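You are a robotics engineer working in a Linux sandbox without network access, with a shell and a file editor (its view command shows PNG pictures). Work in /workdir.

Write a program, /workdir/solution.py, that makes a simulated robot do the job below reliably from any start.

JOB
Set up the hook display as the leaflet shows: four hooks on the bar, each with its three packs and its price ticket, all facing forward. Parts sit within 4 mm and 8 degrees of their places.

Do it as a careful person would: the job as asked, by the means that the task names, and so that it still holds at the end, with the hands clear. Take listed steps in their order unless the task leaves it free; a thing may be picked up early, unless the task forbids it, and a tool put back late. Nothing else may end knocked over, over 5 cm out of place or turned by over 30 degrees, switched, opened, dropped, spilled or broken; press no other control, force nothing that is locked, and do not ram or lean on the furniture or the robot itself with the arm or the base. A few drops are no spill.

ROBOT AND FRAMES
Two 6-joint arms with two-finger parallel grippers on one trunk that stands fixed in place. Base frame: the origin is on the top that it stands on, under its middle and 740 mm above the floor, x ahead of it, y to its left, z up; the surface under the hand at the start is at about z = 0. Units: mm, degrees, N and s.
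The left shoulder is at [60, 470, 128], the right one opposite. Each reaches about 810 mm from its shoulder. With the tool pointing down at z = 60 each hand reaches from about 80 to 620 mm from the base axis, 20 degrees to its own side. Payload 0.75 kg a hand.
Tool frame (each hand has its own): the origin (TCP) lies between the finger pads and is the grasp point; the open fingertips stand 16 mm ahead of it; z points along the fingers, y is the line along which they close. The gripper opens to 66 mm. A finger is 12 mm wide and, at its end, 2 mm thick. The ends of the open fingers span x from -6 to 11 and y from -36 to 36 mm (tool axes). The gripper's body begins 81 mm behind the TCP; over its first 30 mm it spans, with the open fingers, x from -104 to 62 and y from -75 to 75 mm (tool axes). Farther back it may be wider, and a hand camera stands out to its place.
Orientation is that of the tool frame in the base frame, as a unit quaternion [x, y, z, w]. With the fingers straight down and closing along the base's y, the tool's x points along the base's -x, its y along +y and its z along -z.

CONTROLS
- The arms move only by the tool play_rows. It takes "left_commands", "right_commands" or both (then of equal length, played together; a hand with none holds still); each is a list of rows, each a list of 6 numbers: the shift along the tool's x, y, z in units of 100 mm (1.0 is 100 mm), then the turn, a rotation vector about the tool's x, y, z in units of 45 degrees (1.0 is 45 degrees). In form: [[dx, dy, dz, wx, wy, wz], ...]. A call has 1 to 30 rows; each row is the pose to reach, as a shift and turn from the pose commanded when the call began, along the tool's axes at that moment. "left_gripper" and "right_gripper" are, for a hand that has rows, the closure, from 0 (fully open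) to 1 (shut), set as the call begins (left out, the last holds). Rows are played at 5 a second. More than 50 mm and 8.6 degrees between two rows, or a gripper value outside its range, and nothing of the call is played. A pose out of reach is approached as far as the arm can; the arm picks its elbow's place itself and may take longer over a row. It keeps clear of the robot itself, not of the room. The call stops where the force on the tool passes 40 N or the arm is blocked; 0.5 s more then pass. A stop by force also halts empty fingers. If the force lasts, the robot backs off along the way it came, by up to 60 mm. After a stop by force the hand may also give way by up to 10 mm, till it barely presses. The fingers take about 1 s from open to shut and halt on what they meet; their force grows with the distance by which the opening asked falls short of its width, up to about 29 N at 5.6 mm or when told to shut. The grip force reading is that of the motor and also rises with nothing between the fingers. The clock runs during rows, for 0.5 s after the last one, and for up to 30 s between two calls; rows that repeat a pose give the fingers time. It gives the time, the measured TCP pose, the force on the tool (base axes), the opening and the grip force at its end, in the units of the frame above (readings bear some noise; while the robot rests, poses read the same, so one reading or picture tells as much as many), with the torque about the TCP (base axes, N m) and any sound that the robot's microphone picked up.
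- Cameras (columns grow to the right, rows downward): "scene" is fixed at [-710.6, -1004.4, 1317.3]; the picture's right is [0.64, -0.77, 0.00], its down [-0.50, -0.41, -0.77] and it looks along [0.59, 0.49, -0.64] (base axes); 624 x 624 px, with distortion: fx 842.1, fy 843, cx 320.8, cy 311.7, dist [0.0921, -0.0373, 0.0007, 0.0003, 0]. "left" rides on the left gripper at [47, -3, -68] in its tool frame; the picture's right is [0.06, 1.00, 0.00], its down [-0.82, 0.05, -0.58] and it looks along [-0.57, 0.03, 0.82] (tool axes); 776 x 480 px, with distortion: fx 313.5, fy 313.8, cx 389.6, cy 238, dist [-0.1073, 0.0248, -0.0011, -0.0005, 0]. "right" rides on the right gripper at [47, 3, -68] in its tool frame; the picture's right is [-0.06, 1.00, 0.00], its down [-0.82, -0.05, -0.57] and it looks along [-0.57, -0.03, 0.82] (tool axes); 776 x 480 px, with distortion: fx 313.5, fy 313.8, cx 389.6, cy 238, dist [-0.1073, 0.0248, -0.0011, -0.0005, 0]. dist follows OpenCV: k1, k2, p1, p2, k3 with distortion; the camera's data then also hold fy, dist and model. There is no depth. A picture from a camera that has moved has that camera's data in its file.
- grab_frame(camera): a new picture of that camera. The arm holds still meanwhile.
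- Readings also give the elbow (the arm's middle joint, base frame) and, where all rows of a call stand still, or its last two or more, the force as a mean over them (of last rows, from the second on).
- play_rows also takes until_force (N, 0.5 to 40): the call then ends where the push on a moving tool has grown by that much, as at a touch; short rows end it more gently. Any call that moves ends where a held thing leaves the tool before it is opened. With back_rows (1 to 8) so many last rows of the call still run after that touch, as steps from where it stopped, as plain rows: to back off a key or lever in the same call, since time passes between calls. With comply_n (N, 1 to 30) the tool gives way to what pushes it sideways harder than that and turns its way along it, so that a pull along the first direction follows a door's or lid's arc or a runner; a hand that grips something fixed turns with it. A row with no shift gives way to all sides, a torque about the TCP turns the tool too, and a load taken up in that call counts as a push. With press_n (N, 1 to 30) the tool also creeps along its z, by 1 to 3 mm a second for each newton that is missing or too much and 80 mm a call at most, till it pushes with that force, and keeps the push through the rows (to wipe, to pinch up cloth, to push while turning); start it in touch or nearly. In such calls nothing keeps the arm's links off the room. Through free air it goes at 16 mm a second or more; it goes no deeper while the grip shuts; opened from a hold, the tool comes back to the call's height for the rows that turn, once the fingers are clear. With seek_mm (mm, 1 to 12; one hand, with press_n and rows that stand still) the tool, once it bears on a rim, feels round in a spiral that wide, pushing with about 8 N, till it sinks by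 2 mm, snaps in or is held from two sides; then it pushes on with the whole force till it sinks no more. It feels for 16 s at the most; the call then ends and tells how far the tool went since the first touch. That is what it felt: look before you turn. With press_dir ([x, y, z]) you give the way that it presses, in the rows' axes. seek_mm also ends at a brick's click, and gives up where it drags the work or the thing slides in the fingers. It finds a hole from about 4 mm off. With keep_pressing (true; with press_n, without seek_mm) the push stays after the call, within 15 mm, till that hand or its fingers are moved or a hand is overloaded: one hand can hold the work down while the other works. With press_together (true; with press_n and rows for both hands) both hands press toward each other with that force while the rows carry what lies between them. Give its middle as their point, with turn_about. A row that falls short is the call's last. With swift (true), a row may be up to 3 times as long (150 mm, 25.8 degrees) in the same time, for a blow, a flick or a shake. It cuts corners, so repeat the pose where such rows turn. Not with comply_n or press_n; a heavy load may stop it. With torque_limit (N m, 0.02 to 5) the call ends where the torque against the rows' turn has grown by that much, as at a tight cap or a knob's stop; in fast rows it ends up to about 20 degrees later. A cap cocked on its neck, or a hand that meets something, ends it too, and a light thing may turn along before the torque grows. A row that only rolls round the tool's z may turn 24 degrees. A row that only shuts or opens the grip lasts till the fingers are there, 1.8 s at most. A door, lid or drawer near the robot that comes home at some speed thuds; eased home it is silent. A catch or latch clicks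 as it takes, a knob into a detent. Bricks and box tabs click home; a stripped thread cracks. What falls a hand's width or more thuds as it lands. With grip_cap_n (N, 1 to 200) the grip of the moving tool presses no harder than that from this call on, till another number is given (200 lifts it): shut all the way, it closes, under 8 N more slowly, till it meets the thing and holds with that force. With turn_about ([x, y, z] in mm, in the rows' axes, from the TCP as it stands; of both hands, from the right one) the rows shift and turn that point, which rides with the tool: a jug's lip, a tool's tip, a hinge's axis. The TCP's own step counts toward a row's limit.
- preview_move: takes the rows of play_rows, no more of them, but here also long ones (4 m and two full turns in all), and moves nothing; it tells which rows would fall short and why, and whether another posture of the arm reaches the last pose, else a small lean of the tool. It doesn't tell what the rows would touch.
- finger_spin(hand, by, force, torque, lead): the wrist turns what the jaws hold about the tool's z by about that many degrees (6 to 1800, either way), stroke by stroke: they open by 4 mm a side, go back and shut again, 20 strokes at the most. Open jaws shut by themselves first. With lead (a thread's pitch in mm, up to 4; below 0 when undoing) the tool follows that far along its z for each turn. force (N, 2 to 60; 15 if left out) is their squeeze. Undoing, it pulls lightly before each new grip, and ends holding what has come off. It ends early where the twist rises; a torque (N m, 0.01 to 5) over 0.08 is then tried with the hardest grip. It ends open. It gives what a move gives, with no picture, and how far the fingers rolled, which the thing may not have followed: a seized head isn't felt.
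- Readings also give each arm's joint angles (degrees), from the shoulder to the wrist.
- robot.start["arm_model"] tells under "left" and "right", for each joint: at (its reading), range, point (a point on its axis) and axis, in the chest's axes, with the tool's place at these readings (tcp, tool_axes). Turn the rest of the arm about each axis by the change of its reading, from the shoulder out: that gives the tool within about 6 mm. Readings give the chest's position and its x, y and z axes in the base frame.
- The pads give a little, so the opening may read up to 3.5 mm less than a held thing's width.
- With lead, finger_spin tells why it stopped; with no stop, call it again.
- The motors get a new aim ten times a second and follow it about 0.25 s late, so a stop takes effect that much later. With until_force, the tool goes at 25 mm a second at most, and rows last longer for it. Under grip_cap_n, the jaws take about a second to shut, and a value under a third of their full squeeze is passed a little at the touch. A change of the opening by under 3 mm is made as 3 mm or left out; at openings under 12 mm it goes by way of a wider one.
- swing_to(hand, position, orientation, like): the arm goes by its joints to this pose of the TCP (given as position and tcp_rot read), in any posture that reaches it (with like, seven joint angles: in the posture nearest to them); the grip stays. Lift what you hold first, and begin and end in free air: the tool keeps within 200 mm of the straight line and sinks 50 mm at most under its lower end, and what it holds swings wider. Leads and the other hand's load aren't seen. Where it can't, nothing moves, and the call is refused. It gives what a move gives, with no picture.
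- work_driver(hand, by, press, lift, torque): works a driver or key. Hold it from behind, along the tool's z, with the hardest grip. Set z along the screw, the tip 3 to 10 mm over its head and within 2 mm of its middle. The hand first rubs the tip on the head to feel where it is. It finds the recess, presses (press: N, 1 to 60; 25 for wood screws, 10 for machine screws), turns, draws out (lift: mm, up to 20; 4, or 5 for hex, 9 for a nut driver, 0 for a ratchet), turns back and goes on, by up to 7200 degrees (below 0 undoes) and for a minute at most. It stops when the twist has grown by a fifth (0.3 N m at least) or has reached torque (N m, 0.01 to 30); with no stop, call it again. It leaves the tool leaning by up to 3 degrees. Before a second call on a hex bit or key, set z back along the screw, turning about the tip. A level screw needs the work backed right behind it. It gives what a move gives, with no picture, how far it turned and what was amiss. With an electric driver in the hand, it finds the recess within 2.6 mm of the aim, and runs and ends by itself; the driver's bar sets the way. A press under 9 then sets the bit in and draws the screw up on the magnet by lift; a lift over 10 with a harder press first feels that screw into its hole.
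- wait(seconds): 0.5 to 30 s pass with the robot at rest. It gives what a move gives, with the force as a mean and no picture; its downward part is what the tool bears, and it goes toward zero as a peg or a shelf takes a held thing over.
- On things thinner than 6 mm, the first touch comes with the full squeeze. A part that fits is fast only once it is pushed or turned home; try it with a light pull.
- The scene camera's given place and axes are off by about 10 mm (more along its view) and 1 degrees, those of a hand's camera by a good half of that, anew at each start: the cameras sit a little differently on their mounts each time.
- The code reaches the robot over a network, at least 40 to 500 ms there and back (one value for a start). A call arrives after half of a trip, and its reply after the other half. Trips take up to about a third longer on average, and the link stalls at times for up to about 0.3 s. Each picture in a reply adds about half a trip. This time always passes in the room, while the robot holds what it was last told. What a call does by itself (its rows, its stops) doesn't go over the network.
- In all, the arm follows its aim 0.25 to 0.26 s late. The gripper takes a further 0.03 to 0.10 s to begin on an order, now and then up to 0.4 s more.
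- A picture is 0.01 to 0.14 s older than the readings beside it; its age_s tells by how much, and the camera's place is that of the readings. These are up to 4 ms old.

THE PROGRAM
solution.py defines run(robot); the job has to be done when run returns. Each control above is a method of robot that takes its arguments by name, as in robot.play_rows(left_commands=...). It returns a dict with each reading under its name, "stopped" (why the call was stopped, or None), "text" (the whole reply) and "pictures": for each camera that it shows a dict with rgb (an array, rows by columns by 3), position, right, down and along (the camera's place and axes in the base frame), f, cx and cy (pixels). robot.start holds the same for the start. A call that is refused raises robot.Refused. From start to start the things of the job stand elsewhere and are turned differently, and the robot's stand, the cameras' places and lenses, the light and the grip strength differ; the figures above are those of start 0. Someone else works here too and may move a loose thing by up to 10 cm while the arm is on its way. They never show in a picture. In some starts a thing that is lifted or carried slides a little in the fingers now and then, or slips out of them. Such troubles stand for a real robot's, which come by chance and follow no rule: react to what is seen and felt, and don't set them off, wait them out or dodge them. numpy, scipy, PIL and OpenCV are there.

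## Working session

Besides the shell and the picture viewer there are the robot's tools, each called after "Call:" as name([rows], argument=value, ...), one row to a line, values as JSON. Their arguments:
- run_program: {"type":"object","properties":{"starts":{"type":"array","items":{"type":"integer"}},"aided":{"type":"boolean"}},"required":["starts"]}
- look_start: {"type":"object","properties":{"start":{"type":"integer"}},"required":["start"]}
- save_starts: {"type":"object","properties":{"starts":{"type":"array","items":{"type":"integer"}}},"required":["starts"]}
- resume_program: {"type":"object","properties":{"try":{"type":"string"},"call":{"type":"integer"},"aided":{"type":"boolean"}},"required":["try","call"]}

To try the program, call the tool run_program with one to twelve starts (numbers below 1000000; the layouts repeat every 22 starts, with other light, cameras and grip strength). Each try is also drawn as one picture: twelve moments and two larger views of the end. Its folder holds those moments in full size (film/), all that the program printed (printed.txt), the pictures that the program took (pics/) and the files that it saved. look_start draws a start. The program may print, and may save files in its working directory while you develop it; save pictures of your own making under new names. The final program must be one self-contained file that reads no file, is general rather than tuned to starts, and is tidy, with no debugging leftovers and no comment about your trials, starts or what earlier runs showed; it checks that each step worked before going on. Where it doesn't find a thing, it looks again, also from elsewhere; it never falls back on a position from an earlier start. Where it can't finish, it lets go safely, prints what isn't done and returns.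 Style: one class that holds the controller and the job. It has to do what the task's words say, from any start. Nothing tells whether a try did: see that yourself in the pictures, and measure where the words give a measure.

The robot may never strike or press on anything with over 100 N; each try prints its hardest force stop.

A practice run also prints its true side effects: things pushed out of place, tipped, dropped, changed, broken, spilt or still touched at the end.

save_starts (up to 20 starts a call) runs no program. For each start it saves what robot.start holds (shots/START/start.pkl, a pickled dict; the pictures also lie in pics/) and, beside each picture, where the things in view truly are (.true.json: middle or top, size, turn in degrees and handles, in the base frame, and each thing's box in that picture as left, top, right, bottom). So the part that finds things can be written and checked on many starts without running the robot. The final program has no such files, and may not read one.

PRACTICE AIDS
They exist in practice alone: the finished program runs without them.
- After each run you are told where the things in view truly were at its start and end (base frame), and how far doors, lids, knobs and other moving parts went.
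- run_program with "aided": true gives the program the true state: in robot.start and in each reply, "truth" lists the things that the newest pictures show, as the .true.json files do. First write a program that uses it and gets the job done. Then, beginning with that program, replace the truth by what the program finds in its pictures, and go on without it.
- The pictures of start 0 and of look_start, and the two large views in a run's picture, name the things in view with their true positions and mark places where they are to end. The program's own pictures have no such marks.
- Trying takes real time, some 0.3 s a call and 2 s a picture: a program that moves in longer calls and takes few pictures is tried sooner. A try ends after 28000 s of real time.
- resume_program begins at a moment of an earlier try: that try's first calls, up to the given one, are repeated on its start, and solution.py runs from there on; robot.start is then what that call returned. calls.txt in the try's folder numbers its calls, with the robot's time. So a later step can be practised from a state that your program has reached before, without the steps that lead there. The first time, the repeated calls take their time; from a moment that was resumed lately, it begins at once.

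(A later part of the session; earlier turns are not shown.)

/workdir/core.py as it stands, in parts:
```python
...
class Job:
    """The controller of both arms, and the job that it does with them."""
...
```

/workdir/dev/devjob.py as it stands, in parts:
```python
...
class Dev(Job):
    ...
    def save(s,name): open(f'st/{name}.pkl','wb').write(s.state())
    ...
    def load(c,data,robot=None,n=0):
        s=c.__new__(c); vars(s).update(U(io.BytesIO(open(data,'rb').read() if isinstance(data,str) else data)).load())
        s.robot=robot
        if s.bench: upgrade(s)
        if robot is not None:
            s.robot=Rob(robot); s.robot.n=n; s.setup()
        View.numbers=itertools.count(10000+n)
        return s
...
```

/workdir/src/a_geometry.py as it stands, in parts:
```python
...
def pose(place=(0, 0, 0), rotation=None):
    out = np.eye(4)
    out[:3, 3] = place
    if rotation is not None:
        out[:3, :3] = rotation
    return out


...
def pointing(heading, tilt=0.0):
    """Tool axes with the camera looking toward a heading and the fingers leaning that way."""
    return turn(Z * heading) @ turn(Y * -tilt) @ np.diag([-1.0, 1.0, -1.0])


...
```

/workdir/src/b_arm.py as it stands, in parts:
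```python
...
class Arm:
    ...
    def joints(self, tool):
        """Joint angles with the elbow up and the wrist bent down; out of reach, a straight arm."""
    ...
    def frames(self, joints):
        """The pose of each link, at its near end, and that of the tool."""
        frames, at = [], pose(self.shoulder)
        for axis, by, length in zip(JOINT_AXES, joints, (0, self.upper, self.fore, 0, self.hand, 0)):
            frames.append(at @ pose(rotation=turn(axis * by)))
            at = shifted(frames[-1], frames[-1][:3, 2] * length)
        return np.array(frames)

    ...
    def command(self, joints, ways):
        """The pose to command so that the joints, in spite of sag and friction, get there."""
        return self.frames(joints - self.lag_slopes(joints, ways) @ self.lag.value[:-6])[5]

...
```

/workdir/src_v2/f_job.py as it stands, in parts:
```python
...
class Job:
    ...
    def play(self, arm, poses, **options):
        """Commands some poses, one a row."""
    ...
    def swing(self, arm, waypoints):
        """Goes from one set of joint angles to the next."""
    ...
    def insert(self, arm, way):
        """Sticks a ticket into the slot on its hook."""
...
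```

View /workdir/tmp/m.png

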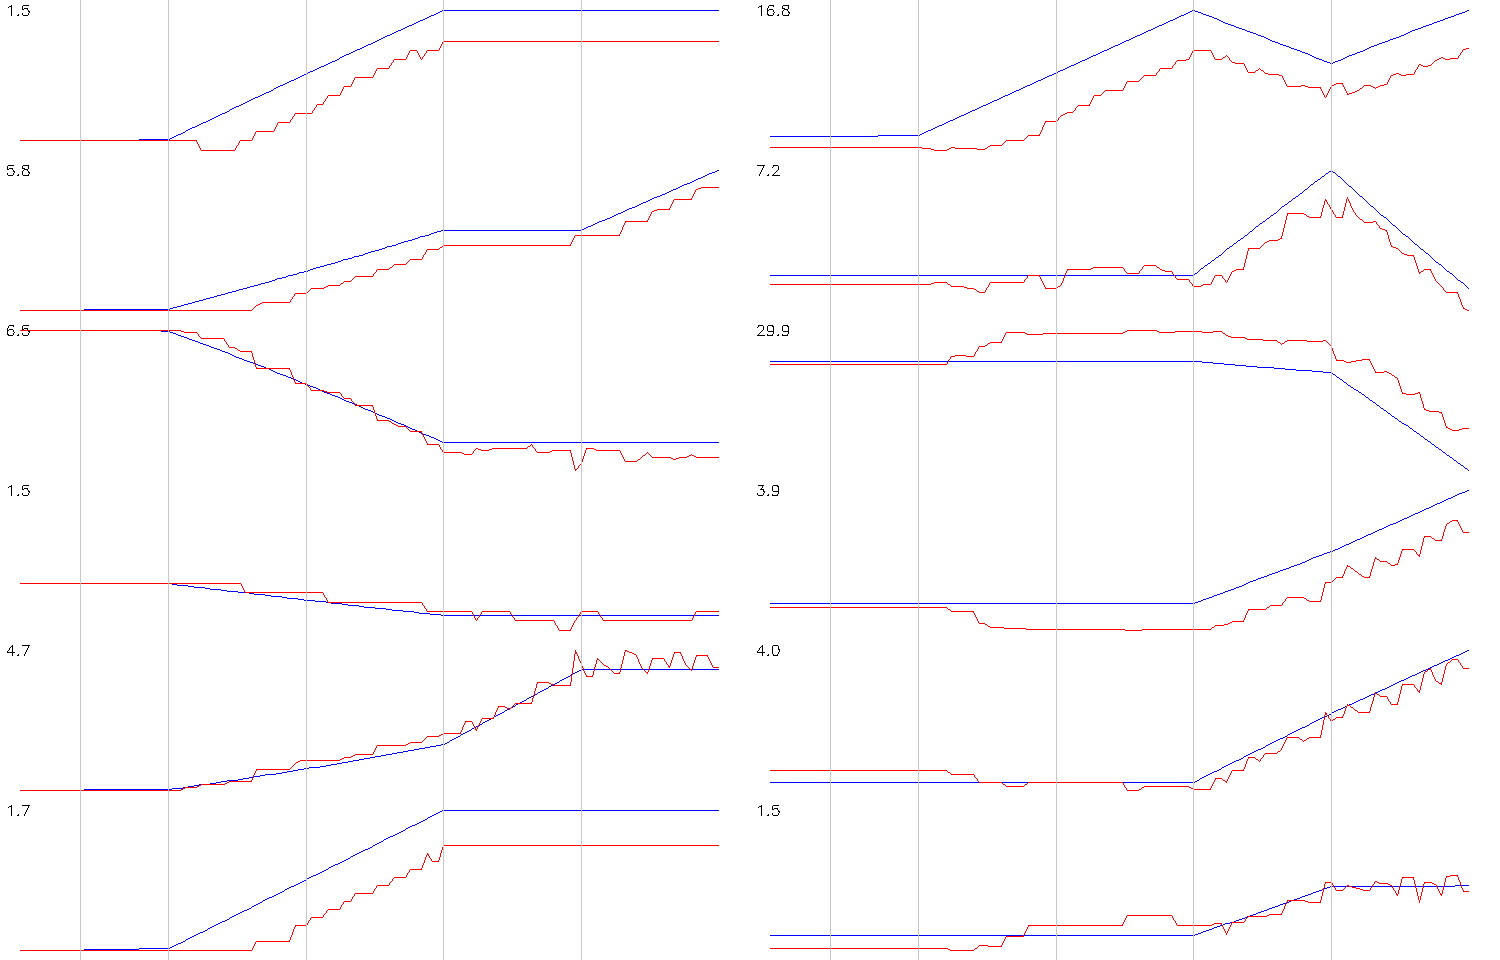

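```bash
cd /workdir && python -c "
import numpy as np
np.set_printoptions(suppress=True,linewidth=200,precision=1)
R=np.load('runs/022_start5/rec.npy')
for t in (2,3,4,5):
    S=R[R[:,0]==t]; print(t)
    for j in (0,1,2,4): print(' j',j,S[:,7+j]-R[0,7+j])
"; sed -n 80,84p runs/022_start5/calls.txt | cut -c1-300
```

```text
2
 j 0 [ 0.   0.   0.   0.   0.  -0.1 -0.1 -0.1 -0.1 -0.1 -0.1 -0.1  0.   0.   0.   0.1  0.1  0.1  0.1  0.2  0.2  0.2  0.3  0.3  0.3]
 j 1 [0.  0.  0.  0.  0.  0.  0.  0.  0.  0.  0.  0.  0.  0.  0.  0.2 0.3 0.3 0.3 0.3 0.3 0.3 0.7 0.7 0.7]
 j 2 [ 0.   0.  -0.1 -0.1 -0.1 -0.4 -0.4 -0.4 -0.4 -0.4 -0.8 -0.8 -1.  -1.  -1.  -1.8 -1.8 -1.8 -1.8 -1.8 -1.8 -1.8 -2.5 -2.5 -2.5]
 j 4 [0.  0.  0.1 0.1 0.1 0.2 0.2 0.2 0.2 0.2 0.3 0.3 0.3 0.3 0.3 0.7 0.7 0.7 0.7 0.7 0.7 0.7 0.9 1.  1. ]
3
 j 0 [0.3 0.4 0.4 0.5 0.5 0.5 0.6 0.6 0.7 0.7 0.7 0.7 0.8 0.8 0.8 0.9 0.9 0.9 1.  1.  0.9 1.  1.  1.  1.1]
 j 1 [0.9 0.9 0.9 1.  1.  1.  1.2 1.2 1.4 1.4 1.4 1.4 1.7 1.7 1.7 1.9 1.9 1.9 2.1 2.1 2.1 2.5 2.5 2.5 2.7]
 j 2 [-2.8 -2.8 -2.8 -2.9 -2.9 -2.9 -3.2 -3.2 -3.5 -3.5 -3.5 -3.5 -4.2 -4.2 -4.2 -4.4 -4.5 -4.5 -4.7 -4.7 -4.7 -5.3 -5.3 -5.3 -5.7]
 j 4 [1.  1.  1.  1.  1.  1.  1.1 1.1 1.2 1.2 1.2 1.2 1.5 1.5 1.5 1.5 1.5 1.5 1.6 1.6 1.6 1.8 1.8 1.8 1.9]
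4
 j 0 [1.1 1.1 1.1 1.1 1.1 1.1 1.1 1.1 1.1 1.1 1.1 1.1 1.1 1.1 1.1 1.1 1.1 1.1 1.1 1.1 1.1 1.1 1.1 1.1 1.1]
 j 1 [2.7 2.7 2.7 2.7 2.7 2.7 2.7 2.7 2.7 2.7 2.7 2.7 2.7 2.7 2.7 2.7 2.7 2.7 2.7 2.7 2.7 2.7 2.7 3.1 3.1]
 j 2 [-5.7 -5.7 -5.7 -5.8 -5.8 -5.5 -5.6 -5.6 -5.5 -5.5 -5.5 -5.5 -5.5 -5.5 -5.5 -5.3 -5.7 -5.7 -5.7 -5.6 -5.6 -5.6 -5.6 -6.5 -6.2]
 j 4 [1.9 1.9 1.9 2.3 2.3 2.  2.4 2.4 2.4 2.8 2.8 2.7 2.9 2.9 2.9 2.9 3.6 3.6 3.6 3.5 3.5 3.5 3.5 4.7 4.2]
5
 j 0 [1.1 1.1 1.1 1.1 1.1 1.1 1.1 1.1 1.1 1.1 1.1 1.1 1.1 1.1 1.1 1.1 1.1 1.1 1.1 1.1 1.1 1.1 1.1 1.1 1.1]
 j 1 [3.1 3.1 3.1 3.1 3.1 3.1 3.1 3.7 3.7 3.7 3.7 3.7 4.1 4.2 4.2 4.2 4.6 4.6 4.6 4.6 5.  5.1 5.1 5.1 5.1]
 j 2 [-5.5 -5.5 -5.6 -5.6 -5.6 -5.6 -5.6 -6.1 -6.1 -6.1 -5.9 -5.7 -5.9 -5.9 -5.9 -5.9 -6.  -5.9 -5.9 -5.8 -5.9 -5.9 -5.9 -5.9 -5.9]
 j 4 [3.8 3.8 4.4 4.2 4.1 3.9 3.9 4.7 4.6 4.5 4.1 3.9 4.4 4.4 4.4 4.1 4.6 4.6 4.2 4.  4.5 4.5 4.5 4.1 4.1]
80 90.0 s play_rows
81 91.3 s play_rows
82 92.6 s play_rows
83 94.0 s play_rows
84 95.4 s play_rows
```

```bash
cd /workdir && cat > solution.py <<'E'
import sys; sys.path.insert(0,'/workdir/dev')
from devjob import *
def run(robot):
    j=Job(robot); arm=j.arms[0]
    j.swing(arm,[arm.parked])
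    q0=arm.joints(pose((430,170,330),pointing(0,20)))
    for k in range(8): j.swing(arm,[q0+j.dice.normal(size=6)*8-[0,10,0,0,0,0]])
    j.swing(arm,[q0])
    c0=arm.joints(arm.command(arm.angles,np.zeros(6))); rec=[]; last=0
    for tag,n in enumerate((1,2,4)):
      for d in np.r_[np.arange(-1.5,1.5,.12),np.arange(1.5,-1.5,-.12)]:
        back=np.array([0,-.35*np.sign(d-last+1e-9),0,0,0,0]); last=d
        rep=j.play(arm,[arm.frames(c0+d+back)[5],arm.frames(c0+d)[5]]*n)
        rec.append(np.r_[d,arm.angles-q0,np.array(rep['left_joint angles'])[[0,1,3,4,5,6]]*[-1,1,1,-1,1,-1],tag])
    np.save('rec.npy',rec)
E
cat > tmp/pl.py <<'E'
import numpy as np,cv2
im=np.full((2*400,6*300,3),255,np.uint8)
R=np.load(f'runs/023_start5/rec.npy')
for r,col in enumerate((1,7)):
    for j in range(6):
        o=np.array([j*300+150,r*400+200])
        for y in np.arange(-1,1.1,.25): cv2.line(im,tuple(o+[-140,int(-y*150)]),tuple(o+[140,int(-y*150)]),(225,225,225))
        e=R[:,0]-R[:,col+j]; e-=e.mean()
        P=(np.c_[R[:,0]*85,-e*150]+o).astype(int)
        for k in range(len(P)-1):
            c=[(0,0,255),(255,0,0),(0,150,0)][int(R[k,-1])]
            cv2.line(im,tuple(P[k]),tuple(P[k+1]),c); cv2.circle(im,tuple(P[k+1]),2,c,-1)
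cv2.imwrite('tmp/m.png',im)
E
```

```text
(no output)
```

Call:
run_program(starts=[5], aided=true)

```text
start 5: the program ran to its end; ended at 273 s after 160 calls; force stops 0; side effects: none; picture: runs/023_start5/film.png
truly, at the start (base frame, mm): display hook middle [247.0, 404.0, 23.0], turned -88.0 degrees; green price ticket middle [412.0, -528.0, 27.0], turned -90.0 degrees; scourer pack middle [224.0, -148.0, 52.0], turned -170.0 degrees; scourer pack middle [118.0, -44.0, 52.0], turned -22.0 degrees; scourer pack middle [284.0, -595.0, 52.0], turned -10.0 degrees; display hook middle [393.0, 335.0, 23.0], turned 50.0 degrees; blue price ticket middle [412.0, -432.0, 27.0], turned -90.0 degrees; rim block pack middle [357.0, -69.0, 62.0], turned -13.0 degrees; rim block pack middle [395.0, -192.0, 62.0], turned -170.0 degrees; rim block pack middle [268.0, -29.0, 62.0], turned 86.0 degrees; display hook middle [319.0, 35.0, 23.0], turned -173.0 degrees; red price ticket middle [468.0, -528.0, 27.0], turned -90.0 degrees; lint sheet pack middle [226.0, -534.0, 67.0], turned -1.0 degrees; lint sheet pack middle [511.0, 264.0, 67.0], turned 80.0 degrees; lint sheet pack middle [328.0, 204.0, 67.0], turned -85.0 degrees; display hook middle [633.0, 442.0, 23.0], turned 134.0 degrees
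truly, at the end (base frame, mm): display hook middle [247.0, 404.0, 23.0], turned -88.0 degrees; green price ticket middle [412.0, -528.0, 27.0], turned -90.0 degrees; scourer pack middle [224.0, -148.0, 52.0], turned -170.0 degrees; scourer pack middle [118.0, -44.0, 52.0], turned -22.0 degrees; scourer pack middle [284.0, -595.0, 52.0], turned -10.0 degrees; display hook middle [393.0, 335.0, 23.0], turned 50.0 degrees; blue price ticket middle [412.0, -432.0, 27.0], turned -90.0 degrees; rim block pack middle [357.0, -69.0, 62.0], turned -13.0 degrees; rim block pack middle [395.0, -192.0, 62.0], turned -170.0 degrees; rim block pack middle [268.0, -29.0, 62.0], turned 86.0 degrees; display hook middle [319.0, 35.0, 23.0], turned -173.0 degrees; red price ticket middle [468.0, -528.0, 27.0], turned -90.0 degrees; lint sheet pack middle [226.0, -534.0, 67.0], turned -1.0 degrees; lint sheet pack middle [511.0, 264.0, 67.0], turned 80.0 degrees; lint sheet pack middle [328.0, 204.0, 67.0], turned -85.0 degrees; display hook middle [633.0, 442.0, 23.0], turned 134.0 degrees
```

```bash
cd /workdir && python tmp/pl.py
```

```text
(no output)
```

View /workdir/tmp/m.png

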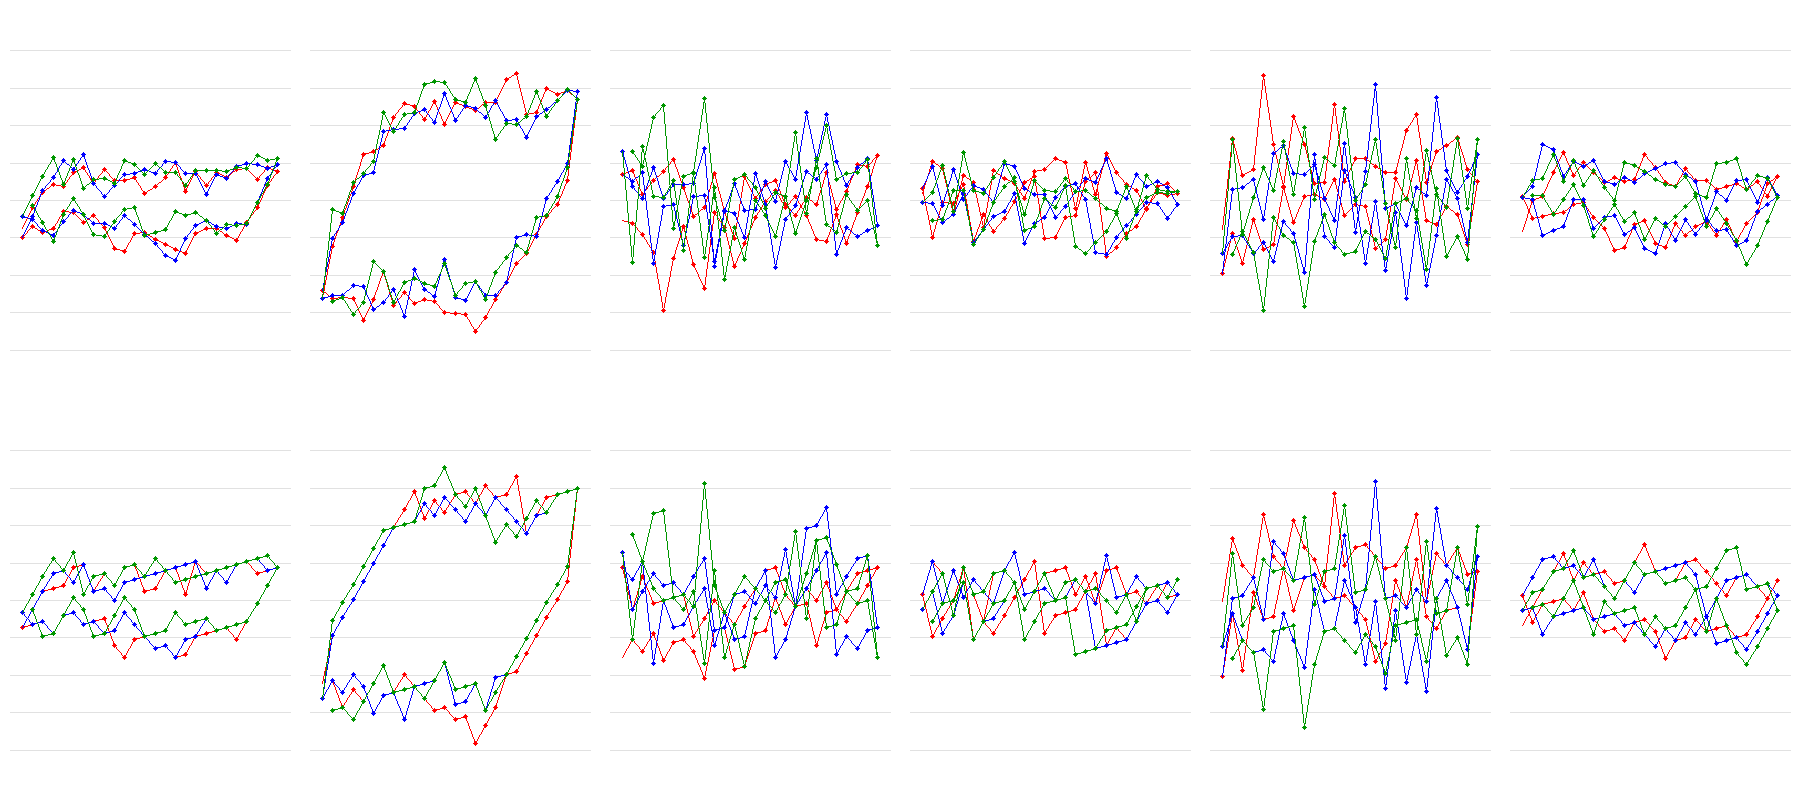

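```bash
cd /workdir && grep -h "PUT.*ticket" runs/018_start*/log.txt | sed 's/ r[0-9]* c[0-9]*//' | cut -c1-200; cat runs/018_start5/keys.txt | head -c 1500
```

```text
[719 t1339]   PUT green ticket [443.7  36.3 240. ] err [-1.6 -0.4  9.   1.  -2.3 -0.2] seen False | true display hook [384.0, 30.0, 196.0] yaw -90.0 tilt 2
[751 t1404]   PUT blue ticket [443.4  35.3 232. ] err [-1.8 -1.3  1.  -0.4 -2.3 -0.2] seen True | true blue price ticket [433.0, 29.0, 232.0] yaw -90.0 tilt 3
[781 t1450]   PUT red ticket [443.4 -54.5 232.6] err [-1.9 -1.2  1.6  3.9 -1.3  0.2] seen True | true red price ticket [433.0, -61.0, 232.0] yaw -90.0 tilt 2
[810 t1492]   PUT yellow ticket [ 444.  -142.6  230.8] err [-1.3  0.7 -0.2 -0.5 -3.6  0.3] seen True | true display hook [384.0, -149.0, 196.0] yaw -90.0 tilt 2
[707 t1375]   PUT green ticket [378.1  67.2 231. ] err [-2.2 -0.6 -0.  -0.2 -1.1  0.6] seen True | true green price ticket [383.0, 70.0, 232.0] yaw -89.0 tilt 2
[736 t1416]   PUT blue ticket [378.7 -22.  233.5] err [-1.6  0.2  2.5  0.  -3.   0.8] seen True | true blue price ticket [383.0, -19.0, 232.0] yaw -89.0 tilt 3
[765 t1457]   PUT red ticket [ 379.  -112.1  230.5] err [-1.4  0.1 -0.5 -1.7 -3.  -0.5] seen True | true red price ticket [383.0, -109.0, 232.0] yaw -91.0 tilt 3
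[795 t1498]   PUT yellow ticket [ 378.8 -202.1  231.5] err [-1.5  0.1  0.5  0.2 -2.7 -0. ] seen True | true display hook [334.0, -200.0, 196.0] yaw -90.0 tilt 2
[884 t1630]   PUT green ticket [439.2  44.4 231.5] err [-1.9 -0.2  0.5 -0.3 -3.2  0.3] seen True | true green price ticket [433.0, 39.0, 232.0] yaw -90.0 tilt 3
[956 t1710]   PUT green ticket [439.2 221.3 234. ] err [-1.9 -3.4  3.  -0.9 -1.5  0.5] seen True | true green price ticket [433.0, 219.0, 232.0] yaw -90.0 tilt 3
[982 t1748]   PUT blue ticket [439.   44.  234.2] err [-2.1 -0.6  3.2  1.2 -2.4 -0. ] seen True | true blue price ticket [433.0, 39.0, 232.0] yaw -90.0 tilt 2
[1006 t1782]   PUT blue ticket [433.8 129.1 235.8] err [-7.3 -5.5  4.8  0.5  1.9 -0.8] seen True | true blue price ticket [432.0, 129.0, 232.0] yaw -90.0 tilt 8
[1050 t1838]   PUT red ticket [437.5  43.9 241.1] err [-3.6 -0.7 10.1 -0.3 -2.3  1.2] seen True | true red price ticket [433.0, 40.0, 232.0] yaw -91.0 tilt 3
[1088 t1886]   PUT yellow ticket [439.1 -45.3 231.4] err [-2.   0.1  0.4 -1.2 -1.7 -0.4] seen True | true yellow price ticket [433.0, -50.0, 232.0] yaw -90.0 tilt 2
[628 t1195]   PUT green ticket [436.   30.6 232. ] err [-1.3  1.9  1.  -0.6 -2.7 -0. ] seen True | true green price ticket [434.0, 22.0, 232.0] yaw -90.0 tilt 2
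[666 t1245]   PUT blue ticket [435.9 -61.7 230.7] err [-1.4 -0.3 -0.3  0.5 -3.   0.1] seen True | true blue price ticket [433.0, -71.0, 232.0] yaw -90.0 tilt 3
[695 t1285]   PUT red ticket [ 434.6 -151.2  228.8] err [-2.7  0.1 -2.2 -0.5 -6.5  0. ] seen True | true red price ticket [432.0, -160.0, 232.0] yaw -90.0 tilt 6
[719 t1318]   PUT yellow ticket [ 435.9 -241.2  231.1] err [-1.4  0.1  0.1  0.  -2.5  0.2] seen True | true display hook [384.0, -250.0, 196.0] yaw -90.0 tilt 2
{'stopped': None, 'text': 'taken', 'taken': ''}
```

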